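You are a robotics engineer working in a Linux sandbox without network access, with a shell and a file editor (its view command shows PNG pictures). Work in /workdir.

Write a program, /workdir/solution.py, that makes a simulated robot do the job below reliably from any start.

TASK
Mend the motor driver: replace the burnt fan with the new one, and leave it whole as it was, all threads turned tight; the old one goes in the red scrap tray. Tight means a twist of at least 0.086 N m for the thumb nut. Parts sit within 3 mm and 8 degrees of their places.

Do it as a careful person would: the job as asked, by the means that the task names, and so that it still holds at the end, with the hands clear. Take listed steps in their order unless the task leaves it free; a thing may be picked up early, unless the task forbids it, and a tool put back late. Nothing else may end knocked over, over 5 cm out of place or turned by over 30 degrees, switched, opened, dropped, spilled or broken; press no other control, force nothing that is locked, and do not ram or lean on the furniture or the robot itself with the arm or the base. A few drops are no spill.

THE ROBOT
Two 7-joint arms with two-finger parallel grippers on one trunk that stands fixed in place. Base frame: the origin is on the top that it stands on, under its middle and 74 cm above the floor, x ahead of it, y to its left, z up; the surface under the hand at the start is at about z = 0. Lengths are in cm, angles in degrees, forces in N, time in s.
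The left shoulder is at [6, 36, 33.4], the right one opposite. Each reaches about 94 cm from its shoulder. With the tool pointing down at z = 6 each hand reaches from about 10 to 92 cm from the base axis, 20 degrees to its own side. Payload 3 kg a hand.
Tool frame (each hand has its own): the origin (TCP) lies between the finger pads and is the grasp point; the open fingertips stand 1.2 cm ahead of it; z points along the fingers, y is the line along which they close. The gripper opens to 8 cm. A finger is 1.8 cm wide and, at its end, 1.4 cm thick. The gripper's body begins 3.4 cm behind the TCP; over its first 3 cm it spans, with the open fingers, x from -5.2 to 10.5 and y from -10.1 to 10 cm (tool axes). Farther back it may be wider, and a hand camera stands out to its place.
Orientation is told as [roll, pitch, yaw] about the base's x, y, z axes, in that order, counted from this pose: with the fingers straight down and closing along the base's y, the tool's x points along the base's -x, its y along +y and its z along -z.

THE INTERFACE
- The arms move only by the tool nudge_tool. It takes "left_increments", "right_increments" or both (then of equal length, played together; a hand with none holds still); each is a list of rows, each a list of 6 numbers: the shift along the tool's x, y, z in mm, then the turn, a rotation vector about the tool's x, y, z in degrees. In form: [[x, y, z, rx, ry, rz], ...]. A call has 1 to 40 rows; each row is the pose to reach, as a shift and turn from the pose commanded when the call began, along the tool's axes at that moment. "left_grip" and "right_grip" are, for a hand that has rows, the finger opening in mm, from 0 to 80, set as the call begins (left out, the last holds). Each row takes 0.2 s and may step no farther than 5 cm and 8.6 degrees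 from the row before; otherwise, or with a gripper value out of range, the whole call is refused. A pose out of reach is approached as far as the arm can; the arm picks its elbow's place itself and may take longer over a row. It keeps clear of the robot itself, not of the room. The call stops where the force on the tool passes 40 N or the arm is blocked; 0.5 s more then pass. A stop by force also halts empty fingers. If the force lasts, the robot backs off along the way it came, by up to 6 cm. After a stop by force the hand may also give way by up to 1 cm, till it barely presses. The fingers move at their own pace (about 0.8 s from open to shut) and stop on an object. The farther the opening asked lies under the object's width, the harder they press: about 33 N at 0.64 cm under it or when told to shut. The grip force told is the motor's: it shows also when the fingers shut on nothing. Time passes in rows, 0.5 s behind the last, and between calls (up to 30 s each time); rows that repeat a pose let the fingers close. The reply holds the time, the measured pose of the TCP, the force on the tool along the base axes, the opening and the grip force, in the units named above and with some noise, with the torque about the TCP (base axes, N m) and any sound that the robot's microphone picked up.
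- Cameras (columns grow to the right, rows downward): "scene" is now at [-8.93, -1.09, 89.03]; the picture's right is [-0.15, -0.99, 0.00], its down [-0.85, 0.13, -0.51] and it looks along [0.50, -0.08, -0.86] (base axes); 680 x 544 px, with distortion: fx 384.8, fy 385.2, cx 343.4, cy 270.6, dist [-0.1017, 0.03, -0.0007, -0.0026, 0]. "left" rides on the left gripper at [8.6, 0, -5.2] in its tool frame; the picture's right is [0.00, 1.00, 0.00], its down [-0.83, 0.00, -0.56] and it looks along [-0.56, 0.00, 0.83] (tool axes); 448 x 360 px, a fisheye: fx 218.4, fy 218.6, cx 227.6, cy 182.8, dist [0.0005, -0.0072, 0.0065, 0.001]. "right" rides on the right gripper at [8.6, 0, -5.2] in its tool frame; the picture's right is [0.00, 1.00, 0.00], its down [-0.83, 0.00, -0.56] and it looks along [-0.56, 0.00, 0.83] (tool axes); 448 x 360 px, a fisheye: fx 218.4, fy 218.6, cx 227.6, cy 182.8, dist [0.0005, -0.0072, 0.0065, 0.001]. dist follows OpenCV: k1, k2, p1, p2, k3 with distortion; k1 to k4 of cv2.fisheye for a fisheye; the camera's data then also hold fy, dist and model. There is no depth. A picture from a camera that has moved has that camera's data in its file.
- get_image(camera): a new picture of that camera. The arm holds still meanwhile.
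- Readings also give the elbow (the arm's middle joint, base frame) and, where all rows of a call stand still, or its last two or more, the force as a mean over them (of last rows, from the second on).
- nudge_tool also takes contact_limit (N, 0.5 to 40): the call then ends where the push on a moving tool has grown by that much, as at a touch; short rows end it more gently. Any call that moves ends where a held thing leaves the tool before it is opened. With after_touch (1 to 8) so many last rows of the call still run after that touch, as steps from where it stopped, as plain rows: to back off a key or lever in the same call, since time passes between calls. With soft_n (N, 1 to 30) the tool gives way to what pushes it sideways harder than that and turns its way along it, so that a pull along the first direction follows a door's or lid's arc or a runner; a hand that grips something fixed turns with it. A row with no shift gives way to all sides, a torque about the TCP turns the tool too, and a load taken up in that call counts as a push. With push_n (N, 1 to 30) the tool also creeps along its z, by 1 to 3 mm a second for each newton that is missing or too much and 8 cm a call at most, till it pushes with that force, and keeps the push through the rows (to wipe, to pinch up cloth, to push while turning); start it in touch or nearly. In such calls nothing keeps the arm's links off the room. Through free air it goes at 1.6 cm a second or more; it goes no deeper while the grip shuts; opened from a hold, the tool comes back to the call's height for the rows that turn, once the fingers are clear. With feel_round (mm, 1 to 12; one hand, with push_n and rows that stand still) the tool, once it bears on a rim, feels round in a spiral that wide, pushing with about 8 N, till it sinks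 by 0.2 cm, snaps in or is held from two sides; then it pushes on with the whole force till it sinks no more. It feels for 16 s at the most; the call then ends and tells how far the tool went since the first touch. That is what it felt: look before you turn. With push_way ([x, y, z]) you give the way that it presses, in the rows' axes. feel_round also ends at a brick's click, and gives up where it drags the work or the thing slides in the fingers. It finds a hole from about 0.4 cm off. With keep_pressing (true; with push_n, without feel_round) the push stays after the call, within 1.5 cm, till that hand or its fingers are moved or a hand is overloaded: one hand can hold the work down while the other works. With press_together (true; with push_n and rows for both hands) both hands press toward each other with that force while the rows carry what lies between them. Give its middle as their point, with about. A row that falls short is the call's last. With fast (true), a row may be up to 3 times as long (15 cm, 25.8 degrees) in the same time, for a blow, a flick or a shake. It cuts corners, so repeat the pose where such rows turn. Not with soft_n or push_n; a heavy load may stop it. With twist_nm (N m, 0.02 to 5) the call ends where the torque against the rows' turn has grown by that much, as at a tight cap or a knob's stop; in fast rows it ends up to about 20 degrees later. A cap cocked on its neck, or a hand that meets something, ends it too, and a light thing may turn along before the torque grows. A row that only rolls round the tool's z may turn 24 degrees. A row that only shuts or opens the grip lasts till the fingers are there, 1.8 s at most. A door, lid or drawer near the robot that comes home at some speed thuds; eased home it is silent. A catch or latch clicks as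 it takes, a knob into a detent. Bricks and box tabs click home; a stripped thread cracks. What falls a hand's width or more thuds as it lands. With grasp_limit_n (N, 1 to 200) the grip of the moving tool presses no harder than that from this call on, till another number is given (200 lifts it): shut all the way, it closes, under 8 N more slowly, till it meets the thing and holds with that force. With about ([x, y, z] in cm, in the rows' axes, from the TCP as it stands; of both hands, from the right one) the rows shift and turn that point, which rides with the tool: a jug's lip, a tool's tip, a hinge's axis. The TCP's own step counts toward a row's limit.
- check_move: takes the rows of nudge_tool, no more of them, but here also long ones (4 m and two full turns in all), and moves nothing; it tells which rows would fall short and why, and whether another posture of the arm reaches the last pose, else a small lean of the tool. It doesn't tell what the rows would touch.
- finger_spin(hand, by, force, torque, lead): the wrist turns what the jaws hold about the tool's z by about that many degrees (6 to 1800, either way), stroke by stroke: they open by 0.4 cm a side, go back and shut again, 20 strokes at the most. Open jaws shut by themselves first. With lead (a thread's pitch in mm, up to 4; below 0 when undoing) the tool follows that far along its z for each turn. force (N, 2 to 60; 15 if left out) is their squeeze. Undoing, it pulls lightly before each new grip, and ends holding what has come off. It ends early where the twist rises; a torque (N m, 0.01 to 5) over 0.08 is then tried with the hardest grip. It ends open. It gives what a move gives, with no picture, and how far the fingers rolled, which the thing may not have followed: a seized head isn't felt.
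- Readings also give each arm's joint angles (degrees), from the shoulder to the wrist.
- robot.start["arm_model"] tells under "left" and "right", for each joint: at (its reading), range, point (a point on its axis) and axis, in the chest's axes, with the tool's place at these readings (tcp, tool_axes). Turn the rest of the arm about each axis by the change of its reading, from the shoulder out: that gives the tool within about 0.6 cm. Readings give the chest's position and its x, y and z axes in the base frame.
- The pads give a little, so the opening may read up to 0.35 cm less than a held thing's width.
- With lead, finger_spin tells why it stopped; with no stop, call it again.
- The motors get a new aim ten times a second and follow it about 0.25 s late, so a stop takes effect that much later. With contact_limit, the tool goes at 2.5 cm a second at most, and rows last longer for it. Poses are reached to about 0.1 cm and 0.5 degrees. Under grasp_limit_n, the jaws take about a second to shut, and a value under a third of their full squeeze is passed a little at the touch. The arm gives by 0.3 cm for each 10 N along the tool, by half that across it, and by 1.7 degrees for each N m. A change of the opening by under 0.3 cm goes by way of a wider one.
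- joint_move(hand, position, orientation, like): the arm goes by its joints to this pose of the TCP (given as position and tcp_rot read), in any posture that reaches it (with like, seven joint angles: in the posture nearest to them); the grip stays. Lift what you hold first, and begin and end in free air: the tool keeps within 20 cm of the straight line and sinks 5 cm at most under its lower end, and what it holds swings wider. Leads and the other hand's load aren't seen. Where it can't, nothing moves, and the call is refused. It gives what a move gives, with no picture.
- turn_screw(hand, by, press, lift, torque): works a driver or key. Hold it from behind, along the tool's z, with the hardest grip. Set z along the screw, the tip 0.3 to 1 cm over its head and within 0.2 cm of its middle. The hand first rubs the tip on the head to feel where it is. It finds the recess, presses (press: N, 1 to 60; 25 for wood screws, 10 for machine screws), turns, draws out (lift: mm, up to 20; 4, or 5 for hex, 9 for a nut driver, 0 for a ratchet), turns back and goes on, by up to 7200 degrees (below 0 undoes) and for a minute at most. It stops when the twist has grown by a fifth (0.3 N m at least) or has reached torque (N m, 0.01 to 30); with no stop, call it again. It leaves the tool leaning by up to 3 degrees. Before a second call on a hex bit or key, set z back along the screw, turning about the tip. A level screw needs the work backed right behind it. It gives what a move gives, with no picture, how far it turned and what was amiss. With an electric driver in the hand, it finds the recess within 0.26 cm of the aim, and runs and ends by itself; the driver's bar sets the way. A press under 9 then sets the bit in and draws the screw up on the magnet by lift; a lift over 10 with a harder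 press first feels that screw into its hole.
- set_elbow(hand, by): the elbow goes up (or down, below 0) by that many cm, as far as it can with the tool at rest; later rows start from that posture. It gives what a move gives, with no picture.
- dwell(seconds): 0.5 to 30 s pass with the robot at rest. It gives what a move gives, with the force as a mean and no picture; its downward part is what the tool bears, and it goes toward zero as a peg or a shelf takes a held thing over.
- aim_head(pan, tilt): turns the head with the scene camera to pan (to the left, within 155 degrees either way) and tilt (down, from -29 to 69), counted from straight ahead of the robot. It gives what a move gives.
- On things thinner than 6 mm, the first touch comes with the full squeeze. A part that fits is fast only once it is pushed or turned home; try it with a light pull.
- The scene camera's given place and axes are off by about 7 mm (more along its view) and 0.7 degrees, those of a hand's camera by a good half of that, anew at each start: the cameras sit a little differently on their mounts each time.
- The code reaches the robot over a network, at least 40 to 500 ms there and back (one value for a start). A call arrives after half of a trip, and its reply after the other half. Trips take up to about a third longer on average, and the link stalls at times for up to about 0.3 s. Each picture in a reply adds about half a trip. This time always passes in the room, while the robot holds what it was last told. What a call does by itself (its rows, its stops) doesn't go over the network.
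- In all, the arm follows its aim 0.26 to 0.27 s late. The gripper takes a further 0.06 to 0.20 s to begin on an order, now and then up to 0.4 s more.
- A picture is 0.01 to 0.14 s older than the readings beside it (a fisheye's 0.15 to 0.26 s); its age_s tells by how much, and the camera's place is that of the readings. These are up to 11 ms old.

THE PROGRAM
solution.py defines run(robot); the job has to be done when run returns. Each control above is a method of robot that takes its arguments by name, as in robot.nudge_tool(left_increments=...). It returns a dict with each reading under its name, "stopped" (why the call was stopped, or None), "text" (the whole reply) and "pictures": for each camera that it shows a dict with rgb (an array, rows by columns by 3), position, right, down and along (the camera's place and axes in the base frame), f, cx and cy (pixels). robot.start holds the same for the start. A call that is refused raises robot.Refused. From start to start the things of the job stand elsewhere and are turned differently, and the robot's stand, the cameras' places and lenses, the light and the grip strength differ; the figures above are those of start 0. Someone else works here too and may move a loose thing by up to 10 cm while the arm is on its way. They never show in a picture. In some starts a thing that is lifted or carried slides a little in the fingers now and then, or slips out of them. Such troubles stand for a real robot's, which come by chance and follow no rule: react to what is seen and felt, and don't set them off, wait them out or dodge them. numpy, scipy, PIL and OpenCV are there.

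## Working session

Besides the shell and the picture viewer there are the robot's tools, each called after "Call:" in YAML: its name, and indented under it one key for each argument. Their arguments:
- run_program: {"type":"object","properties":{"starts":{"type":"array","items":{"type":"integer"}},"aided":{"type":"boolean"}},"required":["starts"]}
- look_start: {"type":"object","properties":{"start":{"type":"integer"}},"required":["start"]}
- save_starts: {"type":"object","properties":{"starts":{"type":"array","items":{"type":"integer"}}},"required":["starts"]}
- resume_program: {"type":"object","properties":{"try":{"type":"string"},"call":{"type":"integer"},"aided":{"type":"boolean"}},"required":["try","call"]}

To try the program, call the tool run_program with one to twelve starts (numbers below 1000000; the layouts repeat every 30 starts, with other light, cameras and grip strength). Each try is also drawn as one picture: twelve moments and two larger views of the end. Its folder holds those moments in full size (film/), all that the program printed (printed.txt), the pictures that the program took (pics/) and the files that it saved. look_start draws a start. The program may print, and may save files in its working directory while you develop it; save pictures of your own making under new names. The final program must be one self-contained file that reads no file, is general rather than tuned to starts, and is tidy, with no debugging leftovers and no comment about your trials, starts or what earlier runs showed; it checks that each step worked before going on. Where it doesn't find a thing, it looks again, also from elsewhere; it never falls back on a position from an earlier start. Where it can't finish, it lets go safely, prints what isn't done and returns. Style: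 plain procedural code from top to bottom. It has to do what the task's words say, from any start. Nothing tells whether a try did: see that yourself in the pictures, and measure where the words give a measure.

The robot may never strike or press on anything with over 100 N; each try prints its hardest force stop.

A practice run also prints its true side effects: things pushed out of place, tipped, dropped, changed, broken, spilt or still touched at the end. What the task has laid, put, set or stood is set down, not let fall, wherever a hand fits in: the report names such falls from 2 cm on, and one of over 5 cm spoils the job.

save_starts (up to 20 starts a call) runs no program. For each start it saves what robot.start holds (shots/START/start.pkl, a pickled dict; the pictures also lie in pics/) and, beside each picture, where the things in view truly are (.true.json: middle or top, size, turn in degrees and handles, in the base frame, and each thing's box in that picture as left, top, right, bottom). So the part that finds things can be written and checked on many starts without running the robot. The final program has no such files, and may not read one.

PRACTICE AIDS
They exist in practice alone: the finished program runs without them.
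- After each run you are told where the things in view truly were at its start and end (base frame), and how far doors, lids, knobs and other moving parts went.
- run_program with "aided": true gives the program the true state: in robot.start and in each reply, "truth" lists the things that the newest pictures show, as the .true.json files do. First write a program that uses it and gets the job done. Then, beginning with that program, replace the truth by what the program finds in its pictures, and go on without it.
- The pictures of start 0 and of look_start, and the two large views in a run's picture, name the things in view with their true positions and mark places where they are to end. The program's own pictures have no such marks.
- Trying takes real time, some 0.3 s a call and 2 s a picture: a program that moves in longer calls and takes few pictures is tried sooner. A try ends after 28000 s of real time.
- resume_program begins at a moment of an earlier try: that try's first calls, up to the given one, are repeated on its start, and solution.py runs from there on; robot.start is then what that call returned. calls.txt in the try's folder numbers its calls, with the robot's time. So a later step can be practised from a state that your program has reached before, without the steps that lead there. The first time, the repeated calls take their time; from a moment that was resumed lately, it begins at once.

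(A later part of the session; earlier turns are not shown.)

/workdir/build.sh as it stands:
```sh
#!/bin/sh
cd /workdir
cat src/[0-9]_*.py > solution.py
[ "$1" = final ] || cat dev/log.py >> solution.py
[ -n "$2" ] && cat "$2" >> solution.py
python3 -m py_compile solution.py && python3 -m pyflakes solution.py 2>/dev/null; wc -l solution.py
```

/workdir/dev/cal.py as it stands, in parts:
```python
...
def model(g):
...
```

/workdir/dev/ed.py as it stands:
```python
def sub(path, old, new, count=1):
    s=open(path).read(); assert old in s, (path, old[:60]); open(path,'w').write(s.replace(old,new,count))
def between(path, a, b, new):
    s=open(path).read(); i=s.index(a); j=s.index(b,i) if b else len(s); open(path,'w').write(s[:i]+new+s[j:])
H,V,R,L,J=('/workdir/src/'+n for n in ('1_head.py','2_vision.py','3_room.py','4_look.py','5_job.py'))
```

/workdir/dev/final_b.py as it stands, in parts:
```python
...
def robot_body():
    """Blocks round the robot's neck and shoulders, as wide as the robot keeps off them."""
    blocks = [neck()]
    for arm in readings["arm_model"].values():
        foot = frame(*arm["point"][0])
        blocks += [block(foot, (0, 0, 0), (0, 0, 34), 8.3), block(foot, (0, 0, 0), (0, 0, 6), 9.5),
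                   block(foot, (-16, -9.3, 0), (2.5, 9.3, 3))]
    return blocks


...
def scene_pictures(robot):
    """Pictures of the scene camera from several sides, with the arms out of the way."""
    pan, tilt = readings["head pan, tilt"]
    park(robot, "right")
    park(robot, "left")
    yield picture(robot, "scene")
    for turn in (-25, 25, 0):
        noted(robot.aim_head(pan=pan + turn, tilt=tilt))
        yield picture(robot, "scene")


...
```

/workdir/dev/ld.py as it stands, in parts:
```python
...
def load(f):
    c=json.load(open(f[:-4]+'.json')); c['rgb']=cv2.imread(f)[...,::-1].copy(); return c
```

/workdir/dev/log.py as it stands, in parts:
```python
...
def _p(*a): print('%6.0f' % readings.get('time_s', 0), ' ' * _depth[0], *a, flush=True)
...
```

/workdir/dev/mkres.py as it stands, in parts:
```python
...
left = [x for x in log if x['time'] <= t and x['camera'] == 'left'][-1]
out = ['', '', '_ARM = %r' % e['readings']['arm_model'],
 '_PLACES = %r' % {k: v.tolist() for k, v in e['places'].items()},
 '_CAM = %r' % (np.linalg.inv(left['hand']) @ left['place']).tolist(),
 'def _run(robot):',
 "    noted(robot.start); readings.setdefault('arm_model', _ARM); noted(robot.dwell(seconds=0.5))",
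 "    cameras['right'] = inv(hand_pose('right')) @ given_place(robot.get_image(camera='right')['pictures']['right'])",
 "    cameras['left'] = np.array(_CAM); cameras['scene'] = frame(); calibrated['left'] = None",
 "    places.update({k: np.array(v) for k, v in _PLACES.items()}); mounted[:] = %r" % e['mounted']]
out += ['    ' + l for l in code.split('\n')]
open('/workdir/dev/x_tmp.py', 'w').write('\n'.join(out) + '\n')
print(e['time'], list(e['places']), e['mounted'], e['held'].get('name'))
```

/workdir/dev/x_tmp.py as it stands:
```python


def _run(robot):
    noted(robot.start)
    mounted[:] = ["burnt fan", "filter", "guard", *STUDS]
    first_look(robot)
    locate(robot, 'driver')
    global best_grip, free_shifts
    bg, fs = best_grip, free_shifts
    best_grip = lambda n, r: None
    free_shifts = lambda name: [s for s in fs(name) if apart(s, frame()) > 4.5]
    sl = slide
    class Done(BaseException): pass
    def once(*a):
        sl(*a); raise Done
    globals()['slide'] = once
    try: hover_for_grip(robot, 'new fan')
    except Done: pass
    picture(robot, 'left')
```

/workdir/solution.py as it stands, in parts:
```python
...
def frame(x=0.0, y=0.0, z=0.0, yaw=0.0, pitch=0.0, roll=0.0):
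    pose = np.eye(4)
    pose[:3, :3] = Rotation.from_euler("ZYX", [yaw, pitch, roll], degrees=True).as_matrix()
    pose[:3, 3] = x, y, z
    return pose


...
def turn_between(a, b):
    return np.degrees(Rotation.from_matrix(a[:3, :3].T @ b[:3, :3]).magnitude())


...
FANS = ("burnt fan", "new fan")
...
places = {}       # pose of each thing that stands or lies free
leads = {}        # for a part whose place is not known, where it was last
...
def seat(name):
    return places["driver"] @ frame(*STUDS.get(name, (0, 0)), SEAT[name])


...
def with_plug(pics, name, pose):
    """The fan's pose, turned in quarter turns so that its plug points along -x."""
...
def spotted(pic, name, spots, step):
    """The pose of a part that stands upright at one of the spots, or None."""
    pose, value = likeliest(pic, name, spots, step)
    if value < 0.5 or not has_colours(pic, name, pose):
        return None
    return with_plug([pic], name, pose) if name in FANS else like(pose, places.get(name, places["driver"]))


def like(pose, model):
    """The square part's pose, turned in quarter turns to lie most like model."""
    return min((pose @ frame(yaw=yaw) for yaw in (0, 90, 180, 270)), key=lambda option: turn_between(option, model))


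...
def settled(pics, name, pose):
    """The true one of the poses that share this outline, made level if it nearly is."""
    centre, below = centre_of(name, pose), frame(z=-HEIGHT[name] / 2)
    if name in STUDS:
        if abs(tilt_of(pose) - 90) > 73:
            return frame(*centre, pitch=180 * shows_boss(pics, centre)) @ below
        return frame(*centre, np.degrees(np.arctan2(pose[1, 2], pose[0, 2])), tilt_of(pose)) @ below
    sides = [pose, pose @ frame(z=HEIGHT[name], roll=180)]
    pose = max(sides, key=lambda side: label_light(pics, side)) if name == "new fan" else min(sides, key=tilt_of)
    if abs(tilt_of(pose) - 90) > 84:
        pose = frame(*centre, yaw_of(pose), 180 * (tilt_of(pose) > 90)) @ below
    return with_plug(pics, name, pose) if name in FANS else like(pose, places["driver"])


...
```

View /workdir/runs/039_start400/film.png

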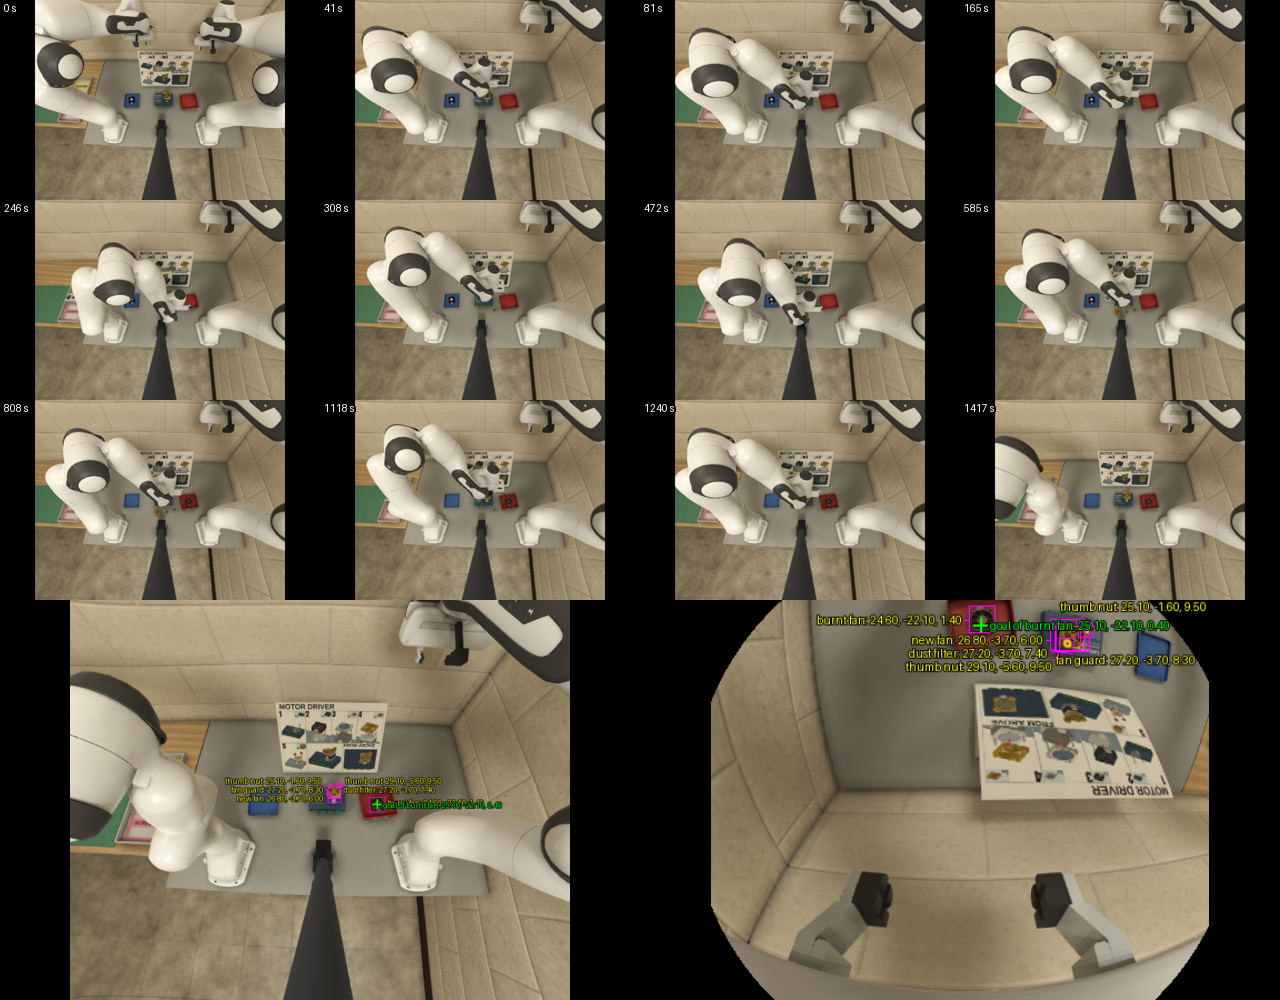

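```bash
cd /workdir; awk '$2>800 && $2<1120 {printf "%s:%s%s ", $1, $2, substr($4,1,1)}' runs/039_start400/calls.txt; echo; ls runs/039_start400/pics | grep png | tr '\n' ' '; cat runs/039_start400/pics/$(ls runs/039_start400/pics | grep json | tail -1) | head -c 700
```

```text
352:801.6j 353:802.7d 354:802.9g 355:804.1j 356:807.7n 357:811.4n 358:813.1n 359:816.0n 360:817.0j 361:818.2d 362:818.3g 363:820.1j 364:821.7n 365:822.8d 366:823.0g 367:823.5c 368:824.4j 369:825.2j 370:826.2j 371:827.1j 372:828.0j 373:828.9j 374:829.8j 375:830.7j 376:835.6n 377:836.8d 378:837.0g 379:838.0j 380:839.7n 381:841.2n 382:846.7n 383:848.4j 384:849.5d 385:849.7g 386:850.9j 387:851.8j 388:852.6j 389:853.5j 390:856.4n 391:860.1n 392:861.8n 393:864.1n 394:865.3j 395:866.5d 396:866.7g 397:869.5j 398:871.0n 399:872.1d 400:872.3g 401:873.6c 402:874.7j 403:875.6j 404:880.1n 405:881.3d 406:881.5g 407:886.0n 408:887.2j 409:888.4d 410:888.6g 411:893.7j 412:894.9d 413:895.0g 414:898.2j 415:899.4d 416:899.5g 417:904.8j 418:906.0d 419:906.2g 420:938.4j 421:939.5d 422:939.8g 423:947.6j 424:951.9j 425:953.0n 426:954.1d 427:954.3g 428:957.2c 429:958.1j 430:959.1j 431:963.5n 432:964.5j 433:966.5n 434:967.8n 435:973.1n 436:978.4j 437:979.4j 438:979.6c 439:980.8d 440:980.9g 441:985.5n 442:986.6d 443:986.8g 444:988.4n 445:991.3n 446:992.6n 447:997.9n 448:999.0d 449:999.2g 450:1005.9j 451:1007.5n 452:1008.7d 453:1008.9g 454:1011.8c 455:1012.8j 456:1013.7j 457:1014.6j 458:1019.0n 459:1020.2d 460:1020.4g 461:1021.5j 462:1023.4n 463:1024.8n 464:1030.3n 465:1032.5j 466:1033.7d 467:1033.8g 468:1035.0j 469:1035.9j 470:1038.2n 471:1046.1f 472:1048.4n 473:1049.3j 474:1058.1f 475:1060.4n 476:1061.3j 477:1070.1f 478:1072.4n 479:1073.3j 480:1081.9f 481:1084.2n 482:1085.1j 483:1093.9f 484:1096.2n 485:1097.1j 486:1106.0f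 487:1108.3n 488:1109.2j 489:1118.0f 
000_left.png 000_right.png 000_scene.png 008_left.png 011_left.png 015_left.png 020_left.png 023_left.png 027_left.png 030_left.png 034_left.png 100_left.png 103_left.png 110_left.png 115_left.png 179_left.png 183_left.png 187_left.png 193_left.png 196_left.png 215_left.png 218_left.png 225_left.png 228_left.png 247_left.png 250_left.png 256_left.png 259_left.png 272_left.png 275_left.png 281_left.png 288_right.png 291_right.png 294_right.png 297_right.png 300_right.png 303_right.png 307_right.png 311_right.png 317_right.png 333_right.png 336_right.png 342_right.png 348_left.png 354_left.png 362_left.png 372_left.png 376_left.png 388_left.png 395_left.png 404_left.png 408_left.png 420_left.png 427_left.png 439_left.png 443_left.png 449_left.png 453_left.png 456_left.png 460_left.png 463_left.png 466_left.png 472_left.png 485_left.png 488_left.png 495_left.png 499_left.png 506_left.png 513_left.png 565_left.png 570_left.png 577_left.png 587_left.png 637_left.png {"position": [23.17, -0.63, 18.19], "right": [-0.0046, 1.0, -0.0015], "down": [0.8262, 0.0047, 0.5633], "along": [0.5633, 0.0013, -0.8262], "f": 218.4, "cx": 227.6, "cy": 182.8, "fy": 218.6, "dist": [0.0005, -0.0072, 0.0065, 0.001], "model": "fisheye", "age_s": 0.159}
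```

```bash
cd /workdir; cat > dev/cs.py <<'EOF'
import sys, glob, cv2, json, numpy as np
run, a, b = sys.argv[1], int(sys.argv[2]), int(sys.argv[3]); cols = int(sys.argv[4]) if len(sys.argv) > 4 else 5
fs = [f for f in sorted(glob.glob(f'/workdir/runs/{run}/pics/*.png'), key=lambda f: int(f.split('/')[-1].split('_')[0])) if a <= int(f.split('/')[-1].split('_')[0]) <= b]
ims = []
for f in fs:
    im = cv2.resize(cv2.imread(f), (336, 270)); j = json.load(open(f[:-3] + 'json'))
    cv2.putText(im, f.split('/')[-1][:-4] + ' ' + str(np.round(j.get('position', [0])).astype(int).tolist()), (3, 14), 0, 0.45, (0, 255, 255), 1); ims.append(im)
while len(ims) % cols: ims.append(ims[0] * 0)
cv2.imwrite('/tmp/a.png', np.vstack([np.hstack(ims[i:i + cols]) for i in range(0, len(ims), cols)]))
EOF
python3 dev/cs.py 039_start400 272 376; cp /tmp/a.png /tmp/b.png; python3 dev/cs.py 039_start400 439 513; awk '$2>585 && $2<802 {printf "%s:%s%s ", $1, $2, substr($4,1,1)}' runs/039_start400/calls.txt
```

```text
230:587.2n 231:588.7n 232:593.6n 233:595.7j 234:595.9c 235:597.1d 236:597.3g 237:601.3n 238:602.5d 239:602.7g 240:604.8n 241:607.2n 242:608.5n 243:613.6n 244:614.8d 245:615.0g 246:618.0j 247:620.3j 248:624.5j 249:626.7j 250:627.9d 251:628.1g 252:629.8j 253:631.0d 254:631.2g 255:634.4j 256:635.5d 257:635.7g 258:639.0j 259:640.2d 260:640.6g 261:641.8j 262:643.0d 263:643.2g 264:648.3j 265:649.5d 266:649.7g 267:651.2j 268:652.3d 269:652.5g 270:654.8j 271:656.2n 272:657.4d 273:657.6g 274:658.4c 275:659.3j 276:660.2j 277:664.3n 278:665.4d 279:665.6g 280:666.6j 281:667.5j 282:668.4j 283:669.2j 284:670.2j 285:671.1j 286:672.0j 287:674.3n 288:675.7n 289:681.0n 290:689.3j 291:690.5j 292:690.6c 293:691.8d 294:692.0g 295:696.6n 296:697.8d 297:698.0g 298:699.4n 299:701.5n 300:702.8n 301:708.1n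 302:709.3d 303:709.5g 304:711.8j 305:717.8j 306:721.6j 307:723.2n 308:724.3d 309:724.5g 310:725.4c 311:726.3j 312:730.5n 313:731.7d 314:731.9g 315:732.9j 316:735.2n 317:737.0n 318:742.3n 319:746.3j 320:747.9j 321:749.1d 322:749.3g 323:750.5j 324:751.4j 325:756.5n 326:760.2n 327:762.1n 328:765.4n 329:766.5j 330:767.6d 331:767.8g 332:771.3j 333:772.9n 334:774.0d 335:774.2g 336:774.7c 337:775.8j 338:776.7j 339:777.6j 340:778.5j 341:779.4j 342:780.3j 343:781.2j 344:782.1j 345:787.0n 346:788.1d 347:788.3g 348:789.3j 349:790.8n 350:792.6n 351:798.1n 352:801.6j 
```

View /tmp/b.png

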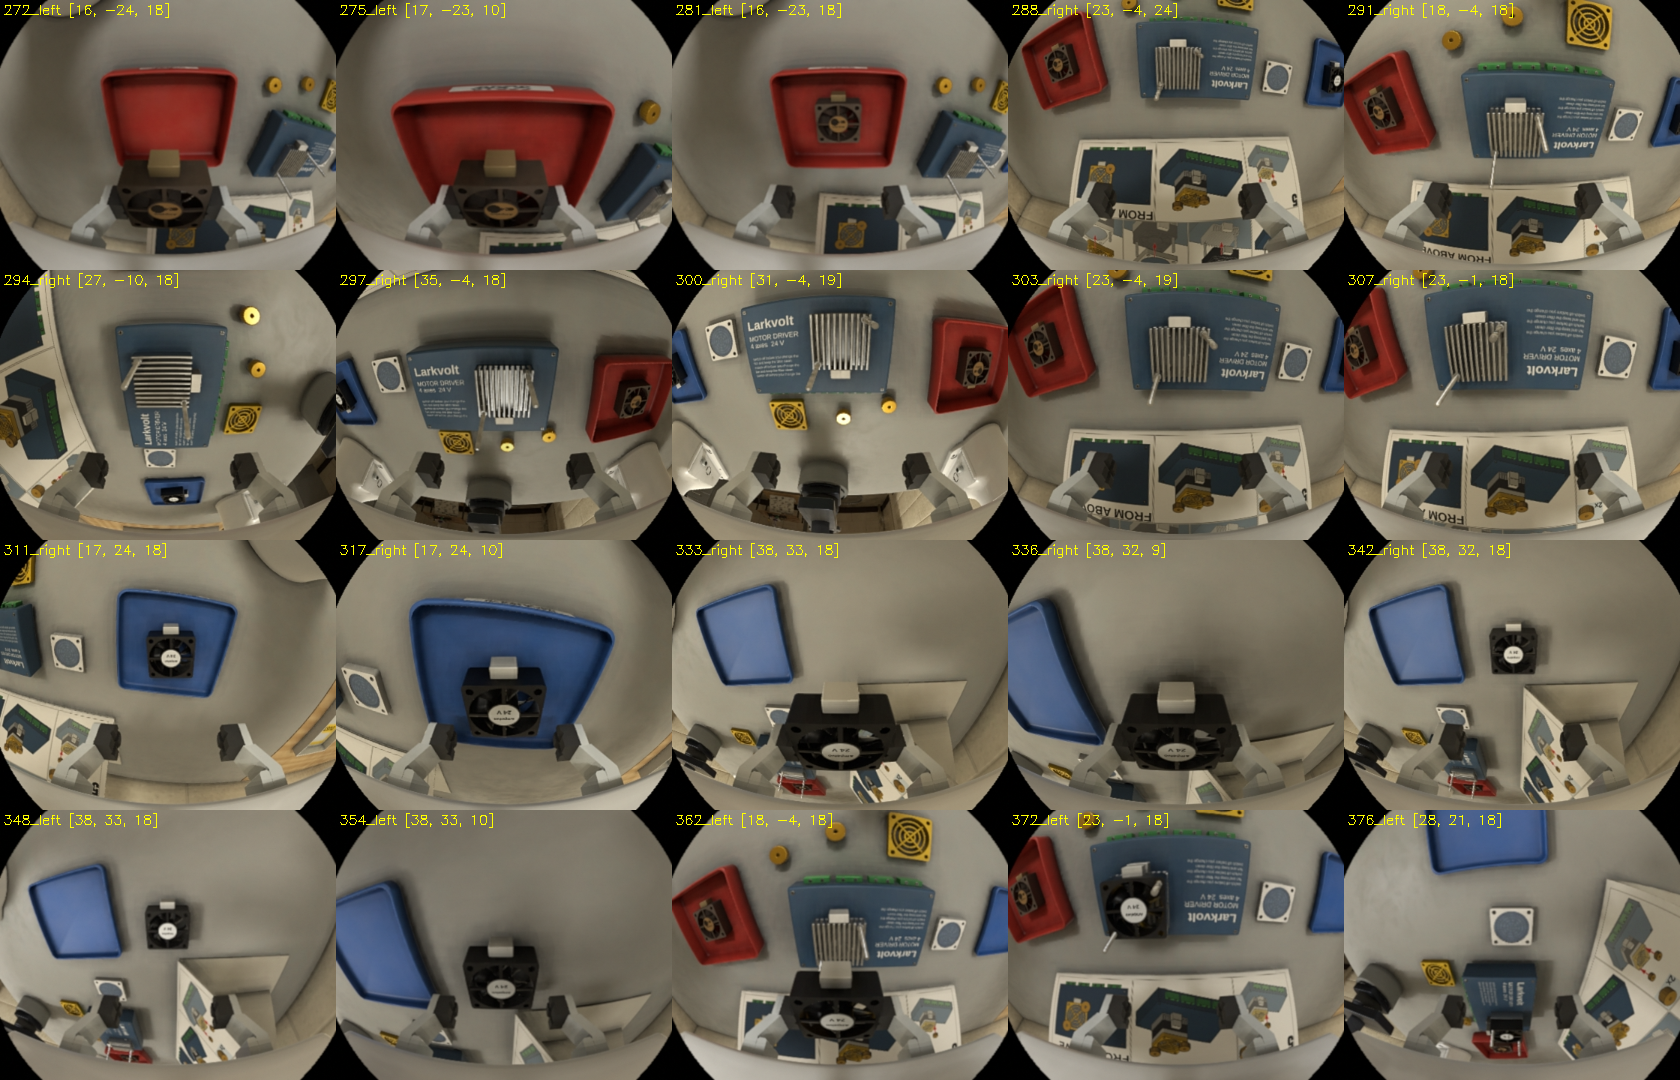

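View /tmp/a.png

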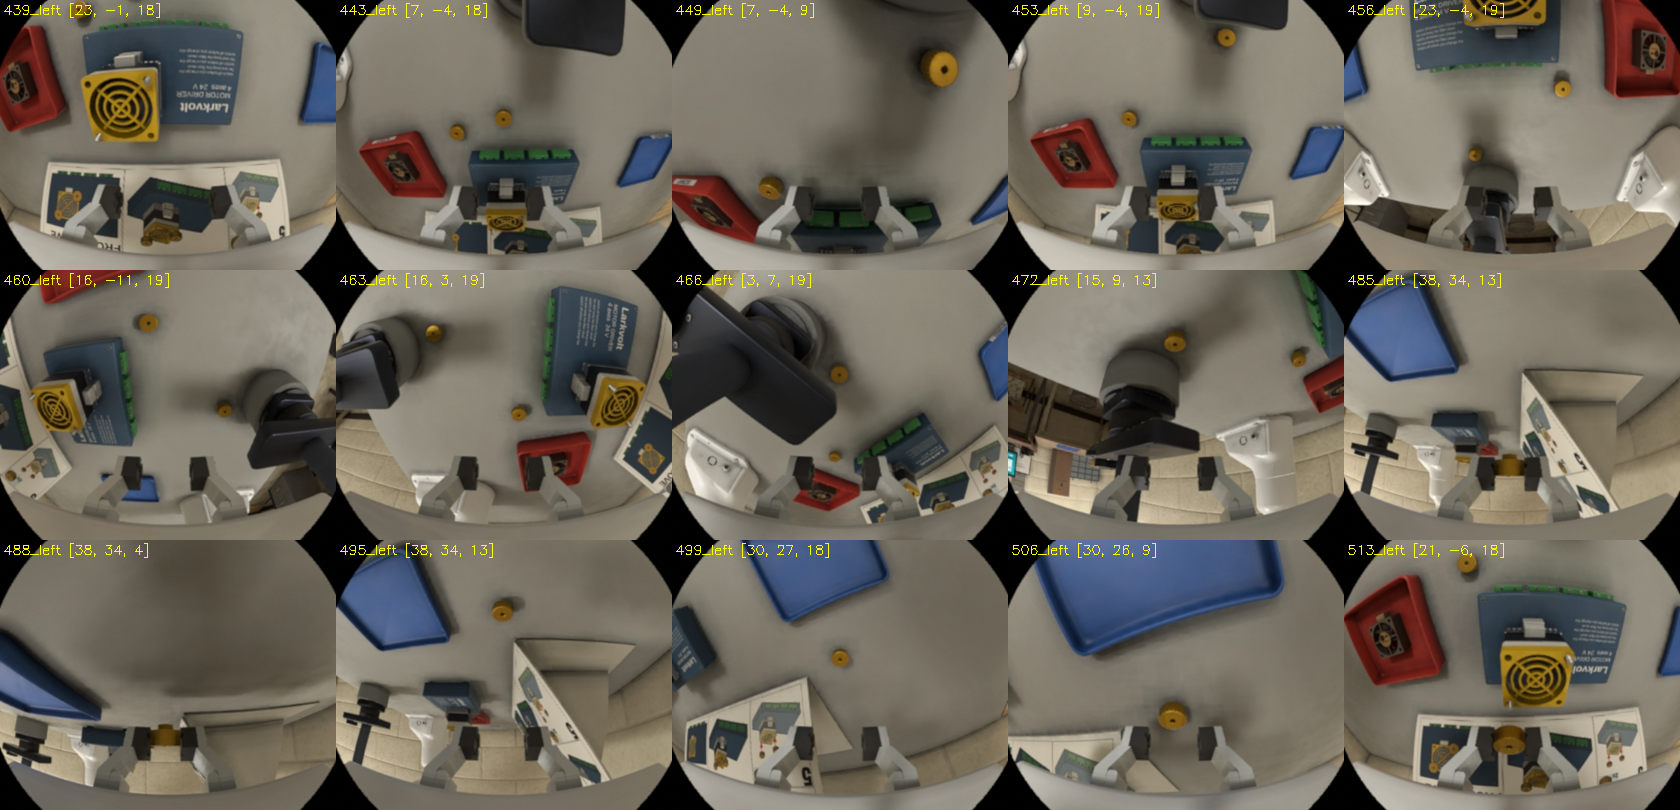

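```bash
cd /workdir; awk '{d=$2-p; p=$2; if ($1<231 || $1>464) printf "%s%s%.1f ", ($1%10==0? "["$1"]":""), substr($4,1,1), d}' runs/039_start400/calls.txt; echo; echo;  awk '{d=$2-p; p=$2; if ($1<231 || $1>330) printf "%s%s%.1f ", ($1%10==0? "["$1"]":""), substr($4,1,1), d}' runs/039_start409/calls.txt | cut -c1-2400
```

```text
n5.5 n2.9 j1.5 j2.0 d1.2 g0.2 j2.1 d1.1 g0.2 [10]j3.2 d1.2 g0.2 j3.5 j0.9 d1.2 g0.1 j1.3 d1.2 g0.1 [20]j5.2 d1.1 g0.2 j1.3 d1.1 g0.2 j1.0 d1.3 g0.1 n1.6 [30]j5.2 j1.0 n1.3 j1.1 j0.8 j1.0 n1.8 n1.3 f10.3 n2.3 [40]j1.0 f11.0 n2.3 j1.0 f10.7 n2.3 j1.0 f10.8 n2.3 j0.9 [50]f11.0 n2.3 j0.9 f10.9 n2.3 j0.9 f10.7 n2.3 j0.9 f10.6 [60]n2.3 j0.9 f10.6 n2.3 j0.9 f10.9 n2.3 j0.9 f10.9 n2.3 [70]j0.9 f10.7 n2.3 j0.9 f8.9 n1.7 j2.1 c0.2 d1.2 g0.1 [80]n4.8 d1.2 g0.2 n1.6 n2.3 n1.3 n5.5 d1.2 g0.2 j1.8 [90]j1.0 d1.2 g0.1 n1.8 j5.2 j1.0 n1.3 j1.0 j0.9 j0.9 [100]j0.9 j0.9 j0.9 j0.9 j0.9 n2.1 n1.5 f10.3 n2.3 j0.9 [110]f11.0 n2.3 j0.9 f11.0 n2.3 j0.9 f10.9 n2.4 j1.0 f10.7 [120]n2.3 j0.9 f10.9 n2.3 j0.9 f11.0 n2.3 j1.0 f11.1 n2.3 [130]j0.9 f10.8 n2.4 j0.9 f10.7 n2.3 j0.9 f10.6 n2.3 j0.9 [140]f10.6 n2.4 j0.9 f8.8 n1.7 j2.0 c0.2 d1.1 g0.2 j2.5 [150]c0.2 d1.2 g0.1 n4.9 d1.2 g0.1 n1.4 n2.5 n1.4 n5.5 [160]d1.2 g0.2 j1.6 d1.1 g0.2 n1.6 j1.1 n1.8 j1.0 j0.9 [170]j0.9 j0.8 j0.9 j1.0 j0.9 j0.9 n1.7 n1.8 n2.9 j1.6 [180]c0.2 d1.2 g0.1 n4.9 d1.2 g0.1 n1.7 n2.2 n1.3 n5.3 [190]d1.2 g0.1 j1.8 d1.1 g0.2 n1.7 j1.1 n2.1 j1.0 j0.9 [200]j0.8 j1.0 j0.9 j0.9 j0.8 j0.9 n1.7 n1.5 n3.5 j3.6 [210]c0.1 d1.2 g0.2 n4.8 d1.2 g0.2 n1.5 n2.4 n1.3 n5.3 [220]d1.2 g0.1 j3.5 d1.2 g0.1 n1.8 j1.1 n2.4 j0.9 j0.8 [230]n2.5 j2.2 d1.2 g0.1 j1.2 j0.9 [470]n2.3 f7.9 n2.3 j0.9 f8.8 n2.3 j0.9 f8.8 n2.3 j0.9 [480]f8.6 n2.3 j0.9 f8.8 n2.3 j0.9 f8.9 n2.3 j0.9 f8.8 [490]n2.3 j0.9 f8.9 n2.3 j0.9 f8.9 n2.3 j1.0 f8.5 n2.4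 [500]j0.9 f8.8 n2.3 j0.9 f8.9 n2.3 j0.8 f12.0 n1.0 n1.3 [510]n2.6 n1.3 n1.9 j1.5 j1.0 d1.1 g0.2 j2.9 j0.9 n1.2 [520]d1.1 g0.2 c1.4 j0.9 j1.0 j0.9 n4.5 d1.1 g0.2 j1.1 [530]j0.9 j0.9 j0.9 n2.1 n1.3 n5.5 j1.2 d1.1 g0.2 j1.1 [540]n2.4 f8.3 n2.4 j1.0 f8.8 n2.4 j0.9 f8.5 n2.3 j0.9 [550]f8.9 n2.2 j1.0 f9.0 n2.2 j1.0 f8.8 n2.3 j0.9 f8.8 [560]n2.3 j0.9 f8.6 n2.3 j0.9 f9.1 n2.3 j0.9 f8.9 n2.2 [570]j1.0 f8.6 n2.4 j0.8 f8.3 n2.2 j0.9 f13.7 n0.9 n1.3 [580]n5.0 n1.3 n1.9 j1.6 d1.1 g0.1 j1.9 j4.8 

n7.4 n5.6 j1.9 j2.2 d1.0 g0.1 j1.4 d1.1 g0.0 [10]j3.1 d1.1 g0.0 j3.4 j0.8 d1.1 g0.1 j1.2 d1.0 g0.1 [20]j5.0 d1.1 g0.0 j1.2 d1.1 g0.0 j0.9 d1.1 g0.0 n1.5 [30]j5.1 j0.9 n1.2 j0.8 n1.8 n1.2 f10.6 n2.2 j0.9 f10.9 [40]n2.2 j0.9 f10.5 n2.2 j0.9 f10.6 n2.2 j0.8 f10.9 n2.2 [50]j0.8 f10.9 n2.2 j1.0 f10.9 n2.2 j0.8 f10.9 n2.2 j0.8 [60]f10.6 n2.2 j0.8 f10.9 n2.2 j0.8 f10.6 n2.2 j0.8 f10.9 [70]n2.2 j0.8 f9.1 n1.6 j2.0 c0.1 d1.1 g0.1 n4.7 d1.1 [80]g0.1 n1.5 n2.2 n1.1 n5.4 d1.1 g0.1 j1.7 j0.9 d1.1 [90]g0.0 n1.1 j5.1 j0.9 n1.2 j0.8 j0.8 n2.0 n1.3 f10.2 [100]n2.4 j1.0 f10.9 n2.2 j0.9 f10.6 n2.2 j1.0 f10.8 n2.2 [110]j0.9 f10.6 n2.2 j0.9 f10.7 n2.2 j0.9 f10.6 n2.3 j0.9 [120]f10.8 n2.2 j0.8 f10.7 n2.2 j0.8 f10.9 n2.2 j0.8 f10.9 [130]n2.2 j0.9 f10.6 n2.2 j0.8 f8.8 n1.6 j2.1 c0.0 d1.1 [140]g0.1 n4.7 d1.1 g0.0 n1.6 n2.3 n1.2 n5.4 d1.2 g0.0 [150]j1.6 d1.1 g0.0 n1.5 j1.1 n1.6 j1.0 j0.8 j0.8 j0.9 [160]n1.6 n2.0 n2.8 j7.6 j1.0 c0.1 d1.0 g0.1 n4.8 d1.1 [170]g0.0 n1.4 n2.2 n1.2 n5.4 d1.0 g0.1 j6.9 j1.1 d1.0 [180]g0.1 n1.6 j1.0 n2.0 j0.9 j0.8 j0.8 n1.6 n1.8 n3.4 [190]j1.8 c0.1 d1.1 g0.0 n4.8 d1.0 g0.1 n1.3 n2.5 n1.2 [200]n5.4 d1.1 g0.1 j1.9 d1.1 g0.1 n1.6 j1.2 n2.2 j0.8 [210]j0.8 n2.4 n1.8 n4.8 j2.3 c0.0 d1.1 g0.1 n3.9 d1.1 [220]g0.1 n1.9 n2.2 n1.2 n5.0 d1.1 g0.1 j1.7 j6.2 n1.2 [230]d1.1 g0.0 j1.1 j1.1 j0.9 n2.2 f8.2 n2.2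 j0.8 f8.8 [340]n2.1 j0.9 f8.8 n2.2 j0.8 f8.8 n2.3 j0.8 f8.6 n2.2 [350]j0.8 f8.8 n2.5 j0.9 f8.7 n2.3 j0.8 f8.5 n2.2 j0.8 [360]f8.5 n2.2 j0.8 f8.8 n2.2 j0.8 f8.8 n2.2 j0.8 f8.8 [370]n2.2 j0.8 f14.3 n0.8 n1.2 n2.6 n1.2 n1.8 j1.7 j0.9 [380]d1.1 g0.0 j2.3 j1.3 n1.0 d1.1 g0.0 c1.2 j1.1 j0.8 [390]j0.8 j0.8 n4.4 d1.1 g0.1 j0.9 n1.8 n1.4 n5.4 j1.1 [400]d1.1 g0.0 j1.1 n2.2 f8.2 n2.2 j0.9 f8.8 n2.4 j0.9 [410]f8.5 n2.3 j0.9 f8.5 n2.4 j0.9 f8.8 n2.2 j0.8 f8.9 [420]n2.4 j0.9 f8.8 n2.1 j0.9 f8.8 n2.2 j0.8 f8.8 n2.2 [430]j0.8 f8.8 n2.2 j0.8 f8.8 n2.2 j0.9 f8.4 n2.2 j0.8 [440]f14.0 n0.8 n1.4 n2.4 n1.2 n1.8 j1.5 d1.0 g0.1 j1.6 [450]j4.1 
```

```bash
cd /workdir; ./build.sh dev
```

```text
1812 solution.py
```

Call:
resume_program:
  try: "039_start400"
  call: 0

```text
refused: call: 1 to 587 in that try
```

Call:
save_starts:
  starts: [400]

```text
shots/400: start.pkl, pics/000_scene.true.json, pics/000_right.true.json, pics/000_left.true.json
```

```bash
cd /workdir; python3 - <<'EOF'
import pickle
s = pickle.load(open('/workdir/shots/400/start.pkl', 'rb'))
open('/workdir/dev/x_tmp.py', 'w').write('''

_ARM = %r
_HEAD = %r
class _Proxy:
    def __init__(self, robot, start): self._r, self.start = robot, start
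    def __getattr__(self, k):
        f = getattr(self._r, k)
        if not callable(f) or k == 'Refused': return f
        def g(**a):
            r = f(**a)
            if 'passed its limit' in r['text'] or ('stops so far' in r['text'] and not _once):
                _once.append(1); _p('FORCE', k, str(a)[:300], r['text'].replace('\\n', ' / ')[:900])
            return r
        return g
_once = []
_run0 = _run
def _run(robot):
    start = dict(robot.start, arm_model=_ARM, pictures={c: robot.get_image(camera=c)['pictures'][c] for c in ('scene', 'left', 'right')})
    start.setdefault('head pan, tilt', _HEAD)
    _run0(_Proxy(robot, start))
''' % (s['arm_model'], s['head pan, tilt']))
EOF
./build.sh dev dev/x_tmp.py
```

```text
1833 solution.py
```

Call:
resume_program:
  try: "039_start400"
  call: 1

```text
start 400: the program ran to its end; ended at 1427 s after 594 calls; force stops 0; side effects: none; picture: runs/041_start400/film.png
truly, at the start (base frame, cm): new fan middle [25.2, 25.5, 1.4], turned -79.0 degrees; dust filter middle [27.1, -3.7, 7.4], turned -90.0 degrees; fan guard middle [27.1, -3.7, 8.3], turned -90.0 degrees; thumb nut middle [25.1, -1.7, 9.5], turned -90.0 degrees; thumb nut middle [29.1, -5.7, 9.5], turned -90.0 degrees; burnt fan middle [26.7, -3.7, 6.0], turned -90.0 degrees; red scrap tray top [25.1, -22.1, 0.4], turned -81.0 degrees; motor driver leaflet middle [49.5, -2.1, 13.3], turned -89.0 degrees; scrap tray middle [25.1, -22.1, 1.5], turned -81.0 degrees; new fan rotor middle [25.6, 25.6, 1.4], turned to -0.0 degrees (shut 0.0, open 360.0)
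truly, at the end (base frame, cm): new fan middle [26.7, -3.6, 6.0], turned -91.0 degrees; dust filter middle [27.1, -3.6, 7.4], turned -90.0 degrees; fan guard middle [27.1, -3.6, 8.3], turned -90.0 degrees; thumb nut middle [25.1, -1.6, 9.5], turned 56.0 degrees; thumb nut middle [29.0, -5.6, 9.5], turned 101.0 degrees; burnt fan middle [24.6, -22.0, 1.4], turned -81.0 degrees; red scrap tray top [25.1, -22.1, 0.4], turned -81.0 degrees
truly, parts that move: new fan rotor turns from 0 (shut) to 360 (open) degrees: -0 at the start, -31.5 to -0 on the way, -31.5 at the end; burnt fan rotor turns from 0 (shut) to 360 (open) degrees: 0 at the start, 0 to 0 on the way, 0 at the end
```

```bash
cd /workdir; f=runs/041_start400/printed.txt; grep -n "FORCE\|Setback" $f | cut -c1-200; n=$(grep -n "Setback" $f | head -1 | cut -d: -f1); sed -n "$((n-3)),+62p" $f | grep -v "fallen_pose\|is_seated" | cut -c1-215
```

```text
377:Setback: the far nut has been moved.
   882    picture 54 left 
   882    ! pick_up far nut the far nut has been moved
   882   ! slip_over_studs far nut the far nut has been moved
Setback: the far nut has been moved.
   887  rise left 13.00 -> None at [15.91,-5.93,13.0,-0.1,0.2,-0.0] j3 10 gap 3.24 F[0.5, 1.3, -0.1] T0.0 
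   887  > slip_over_studs far nut
   887   > pick_up far nut
   887    > search far nut
   887     > examine far nut 11
   888      travelled left [17.48,-5.95,14.0,0.0,0.0,0.0] -> True at [17.49,-5.92,14.0,-0.1,0.2,-0.0] j3 9 gap 3.24 F[0.7, -0.1, -0.9] T0.0 
   890      picture 55 left 
   895      travelled left [14.48,-5.95,14.0,180.0,0.0,0.0] -> True at [14.48,-6.0,13.98,-179.9,-0.1,-0.2] j3 18 gap 3.24 F[0.2, -0.2, 0.2] T0.0 
   896      picture 56 left 
   900      travelled left [15.98,-4.45,14.0,90.0,0.0,0.0] -> True at [15.97,-4.5,14.03,90.1,0.2,0.1] j3 19 gap 3.24 F[0.7, 0.1, 0.4] T-0.02 
   901      picture 57 left 
   906      travelled left [15.98,-7.45,14.0,-90.0,0.0,0.0] -> True at [15.97,-7.44,14.04,-90.2,-0.2,-0.2] j3 5 gap 3.24 F[-0.8, -1.1, 0.2] T-0.01 
   907      picture 58 left 
   907      route None cpu 4.9 [72.1, 3.3, 4.8, 148.0, -0.1, 28.5, -13.2]
   907      travelled left [9.54,-0.39,14.0,0.0,0.0,0.0] -> False at [15.97,-7.44,14.04,-90.2,-0.2,-0.2] j3 5 gap 3.24 F[0.0, -1.0, -0.1] T-0.01 
   907      route None cpu 3.7 [72.1, 3.3, 4.8, 148.0, -0.1, 28.5, -13.2]
   907      travelled left [6.54,-0.39,14.0,180.0,0.0,0.0] -> False at [15.97,-7.44,14.04,-90.2,-0.2,-0.2] j3 5 gap 3.24 F[0.0, -1.0, -0.1] T-0.01 
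   907      route None cpu 7.7 [72.1, 3.3, 4.8, 148.0, -0.1, 28.5, -13.2]
   907      travelled left [8.04,1.11,14.0,90.0,0.0,0.0] -> False at [15.97,-7.44,14.04,-90.2,-0.2,-0.2] j3 5 gap 3.24 F[0.0, -1.0, -0.1] T-0.01 
   907      route None cpu 3.3 [72.1, 3.3, 4.8, 148.0, -0.1, 28.5, -13.2]
   907      travelled left [8.04,-1.89,14.0,-90.0,0.0,0.0] -> False at [15.97,-7.44,14.04,-90.2,-0.2,-0.2] j3 5 gap 3.24 F[0.0, -1.0, -0.1] T-0.01 
   907      route None cpu 0.0 [72.1, 3.3, 4.8, 148.0, -0.1, 28.5, -13.2]
   907      travelled left [9.1,0.67,14.0,45.0,0.0,0.0] -> False at [15.97,-7.44,14.04,-90.2,-0.2,-0.2] j3 5 gap 3.24 F[0.0, -1.0, -0.1] T-0.01 
   907      route None cpu 3.2 [72.1, 3.3, 4.8, 148.0, -0.1, 28.5, -13.2]
   907      travelled left [6.98,-1.45,14.0,-135.0,0.0,0.0] -> False at [15.97,-7.44,14.04,-90.2,-0.2,-0.2] j3 5 gap 3.24 F[0.0, -1.0, -0.1] T-0.01 
   907      route None cpu 4.6 [72.1, 3.3, 4.8, 148.0, -0.1, 28.5, -13.2]
   907      travelled left [6.98,0.67,14.0,135.0,0.0,0.0] -> False at [15.97,-7.44,14.04,-90.2,-0.2,-0.2] j3 5 gap 3.24 F[0.0, -1.0, -0.1] T-0.01 
   940      travelled left [9.1,-1.45,14.0,-45.0,0.0,0.0] -> True at [9.08,-1.41,14.0,-44.9,-0.1,-0.2] j3 3 gap 3.24 F[0.1, 0.7, -0.2] T-0.01 
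   941      picture 59 left 
   941      settled (pic pic pic pic) far nut [7.94,-0.31,0.08,12.5,3.72,8.04] -> [8.0,-0.4,0.08,0.0,0.0,0.0] 
   941     examine far nut 11 -> True 
   941    is_on_studs far nut -> False 
   941    best_grip far nut () -> (left [0.18,-0.18,1.38,135.0,-30.0,0.0] 2.60 None) 
   941    route [[24, 0, 16, -45], [8, -1, 13, 135]] cpu 0.4 
   953    travelled left [8.18,-0.57,13.0,135.0,-30.0,0.0] -> True at [8.21,-0.6,13.01,135.0,-30.1,-0.2] j3 2 gap 3.24 F[-0.8, -0.5, -0.4] T0.0 
   954    set_grip left 2.60 -> None at [8.22,-0.59,13.01,135.1,-30.1,-0.2] j3 2 gap 2.62 F[-0.4, 0.4, 0.6] T0.02 
   955    picture 60 left 
   955    likeliest pic far nut 0.15 -> ([8.07,-0.48,-0.0,-0.05,-0.0,-0.0] 0.73) 
   955    spotted pic far nut 0.15 -> [8.07,-0.48,-0.0,-0.05,-0.0,-0.0] 
   955    best_grip far nut () -> (left [0.21,-0.21,1.46,135.0,-30.0,0.0] 3.20 None) 
   959    set_grip left 3.20 -> None at [8.22,-0.6,13.01,135.1,-30.1,-0.2] j3 2 gap 3.22 F[-0.4, 0.6, -0.5] T-0.02 
   959    can_glide left [8.28,-0.69,1.46,134.95,-30.0,0.0] True 
   961    settle left [8.28,-0.69,13.0,134.95,-30.0,0.0] -> None at [8.3,-0.71,13.14,135.1,-30.1,-0.2] j3 2 gap 3.22 F[-0.8, -1.0, 0.0] T-0.02 
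   965    glide left [8.28,-0.69,3.66,134.95,-30.0,0.0] -> True at [8.23,-0.61,3.8,134.9,-29.9,0.2] j3 4 gap 3.22 F[-0.4, -0.4, -0.1] T0.04 
   971    settle left [8.28,-0.69,3.16,134.95,-30.0,0.0] -> None at [8.25,-0.66,3.31,134.9,-29.8,0.2] j3 5 gap 3.22 F[0.1, 0.9, 0.8] T-0.01 
   973    glide left [8.28,-0.69,1.46,134.95,-30.0,0.0] 0.30 4 -> True at [8.39,-0.73,1.51,135.1,-30.2,-0.2] j3 5 gap 3.22 F[0.1, 0.3, 0.5] T0.04 
   974    set_grip left 0 -> None at [8.39,-0.72,1.51,135.1,-30.2,-0.2] j3 5 gap 1.92 F[-0.7, 0.5, -0.3] T-0.01 
   974    take_hold left far nut [8.07,-0.48,-0.0,-0.05,-0.0,-0.0] [0.21,-0.21,1.46,135.0,-30.0,0.0] -> None [-0.42,0.0,-1.5,-0.0,30.2,0.0]
   980    glide left [8.39,-0.72,13.0,135.1,-30.2,-0.2] touch=12 -> True at [8.3,-0.7,13.02,135.1,-30.2,-0.3] j3 6 gap 1.92 F[0.4, -0.8, -0.6] T-0.03 
   980   > put_down 
   980    resting_place far nut -> [30.0,-34.0,0.13,179.7,0.0,0.0] 
   980    route [[24, -16, 16, 135], [30, -34, 13, 180]] cpu 0.5 
```

```bash
cd /workdir; grep -n "like(" src/*.py; python3 - <<'EOF'
exec(open('/workdir/dev/ed.py').read())
sub(L, '''    return with_plug([pic], name, pose) if name in FANS else like(pose, places.get(name, places["driver"]))


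def like(pose, model):
    """The square part's pose, turned in quarter turns to lie most like model."""
    return min((pose @ frame(yaw=yaw) for yaw in (0, 90, 180, 270)), key=lambda option: turn_between(option, model))
''', '''    return with_plug([pic], name, pose) if name in FANS else as_before(name, pose)


def as_before(name, pose):
    """The pose of a part that looks alike from four sides, turned in quarter turns to lie most as it last did."""
    last = places.get(name, leads.get(name, seat(name)))
    return min((pose @ frame(yaw=yaw) for yaw in (0, 90, 180, 270)), key=lambda option: turn_between(option, last))
''')
sub(L, '''if name in FANS else like(pose, places["driver"])''', '''if name in FANS else as_before(name, pose)''')
EOF
grep -n "like(\|as_before" src/*.py; ./build.sh final; python3 dev/lint.py solution.py -s | grep -v "shadows name"; awk 'length>120' solution.py; python3 dev/cs.py 039_start406 0 900 8; ls runs/039_start406/pics | grep -c png; ls runs/039_start411/pics | grep -c png
```

```text
src/4_look.py:62:    return with_plug([pic], name, pose) if name in FANS else like(pose, places.get(name, places["driver"]))
src/4_look.py:65:def like(pose, model):
src/4_look.py:175:    return with_plug(pics, name, pose) if name in FANS else like(pose, places["driver"])
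src/4_look.py:62:    return with_plug([pic], name, pose) if name in FANS else as_before(name, pose)
src/4_look.py:65:def as_before(name, pose):
src/4_look.py:176:    return with_plug(pics, name, pose) if name in FANS else as_before(name, pose)
1728 solution.py
unused []
unused local name in leave
long lines []
67
71
```

```bash
cd /workdir; ls runs/039_start406/pics | grep png | sed 's/.png//' | tr '\n' ' '; python3 dev/cs.py 039_start406 395 500 5
```

```text
000_left 000_right 000_scene 008_left 012_left 016_left 021_left 024_left 028_left 031_left 035_left 100_left 103_left 110_left 114_left 177_left 180_left 186_left 190_left 204_left 208_left 214_left 218_left 238_left 241_left 245_left 248_left 251_left 269_left 272_left 278_left 283_left 289_left 297_left 311_left 315_left 328_left 340_left 343_left 346_left 349_left 354_left 360_left 370_left 379_left 384_left 391_left 403_left 406_left 409_left 412_left 416_left 430_left 433_left 439_left 443_left 449_left 459_left 467_left 471_left 483_left 491_left 542_left 546_left 555_left 567_left 617_left 
```

View /tmp/a.png

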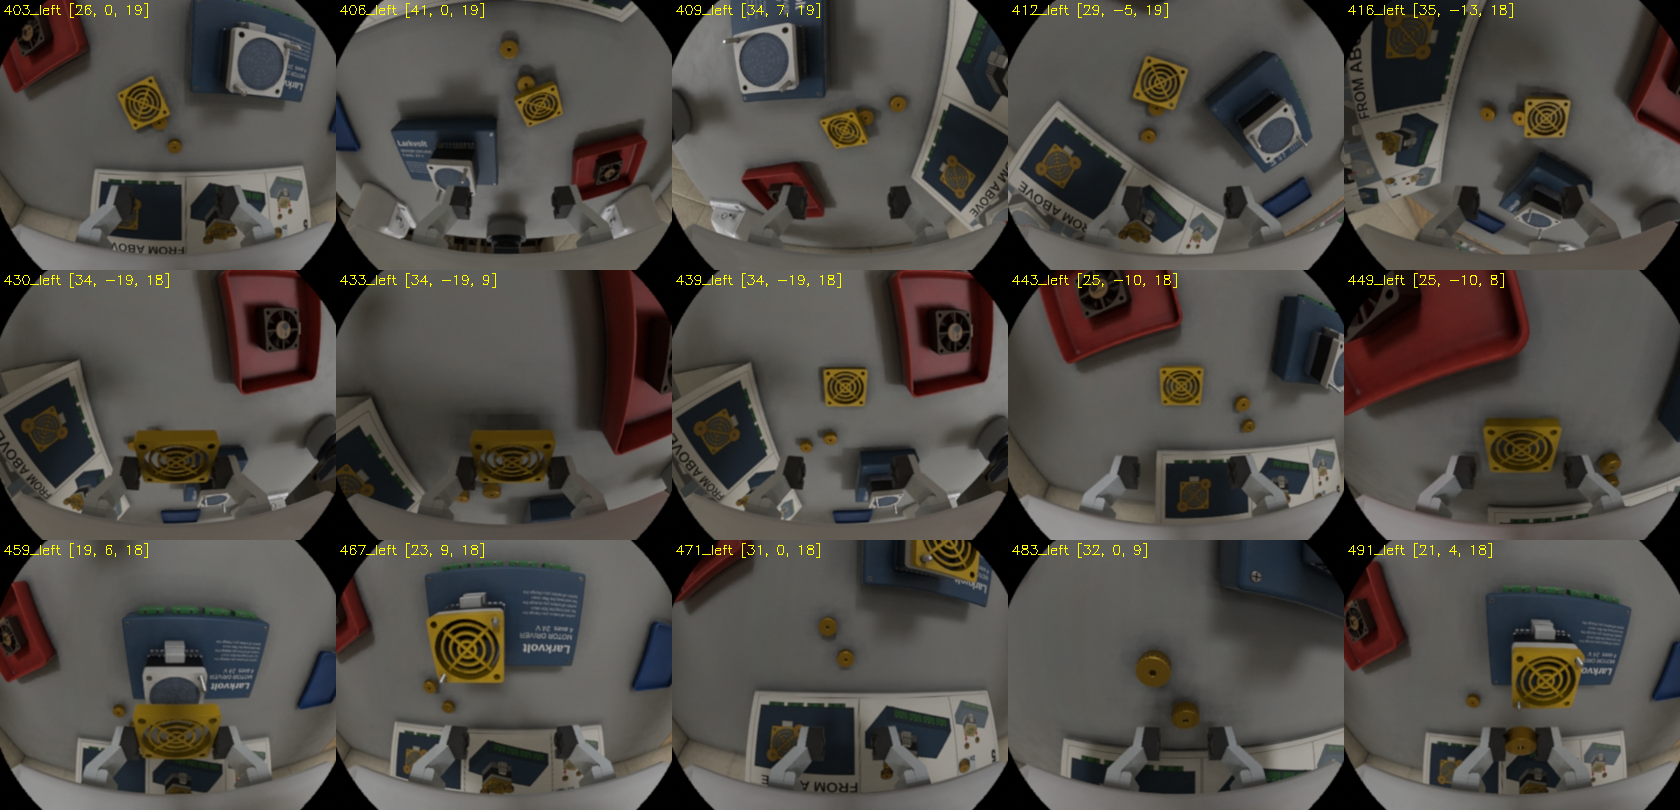

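```bash
cd /workdir; python3 - <<'EOF'
import cv2, numpy as np
P='/workdir/runs/039_start406/pics/'
def c(n,x,y,h=75):
    im=cv2.imread(P+n+'.png')[y-h:y+h,x-h:x+h]; im=cv2.resize(im,(600,600),interpolation=cv2.INTER_CUBIC); return np.clip(im*1.6,0,255).astype(np.uint8)
cv2.imwrite('/tmp/a.png',np.hstack([c('449_left',238,235),c('459_left',236,255),c('467_left',173,145)]))
EOF
ls dev | tr '\n' ' '
```

```text
base.py cal.py cal2.py cam0.pkl cs.py dig.py dig2.py ed.py exp015.py f1.py f2.py f3.py f4.py f5.py f6.py f7.py f8.py final_a.py final_b.py g1.py g2.py g3.py g4.py g5.py g6.py g7.py geo.py h.py k1.py kin.py lay.py ld.py lint.py log.py m0.py m1.py m2.py m3.py mc mkres.py mont.py mv.py orthos.py p1.py p2.py p3.py show.sh t1.py t2.py t3.py t4.py t5.py t6.py t7.py t8.py u1.py u2.py u3.py v.py v2.py vis.py w1.py x_drop.py x_pad.py x_probe.py x_probe2.py x_res.py x_slide.py x_spin.py x_tmp.py 
```

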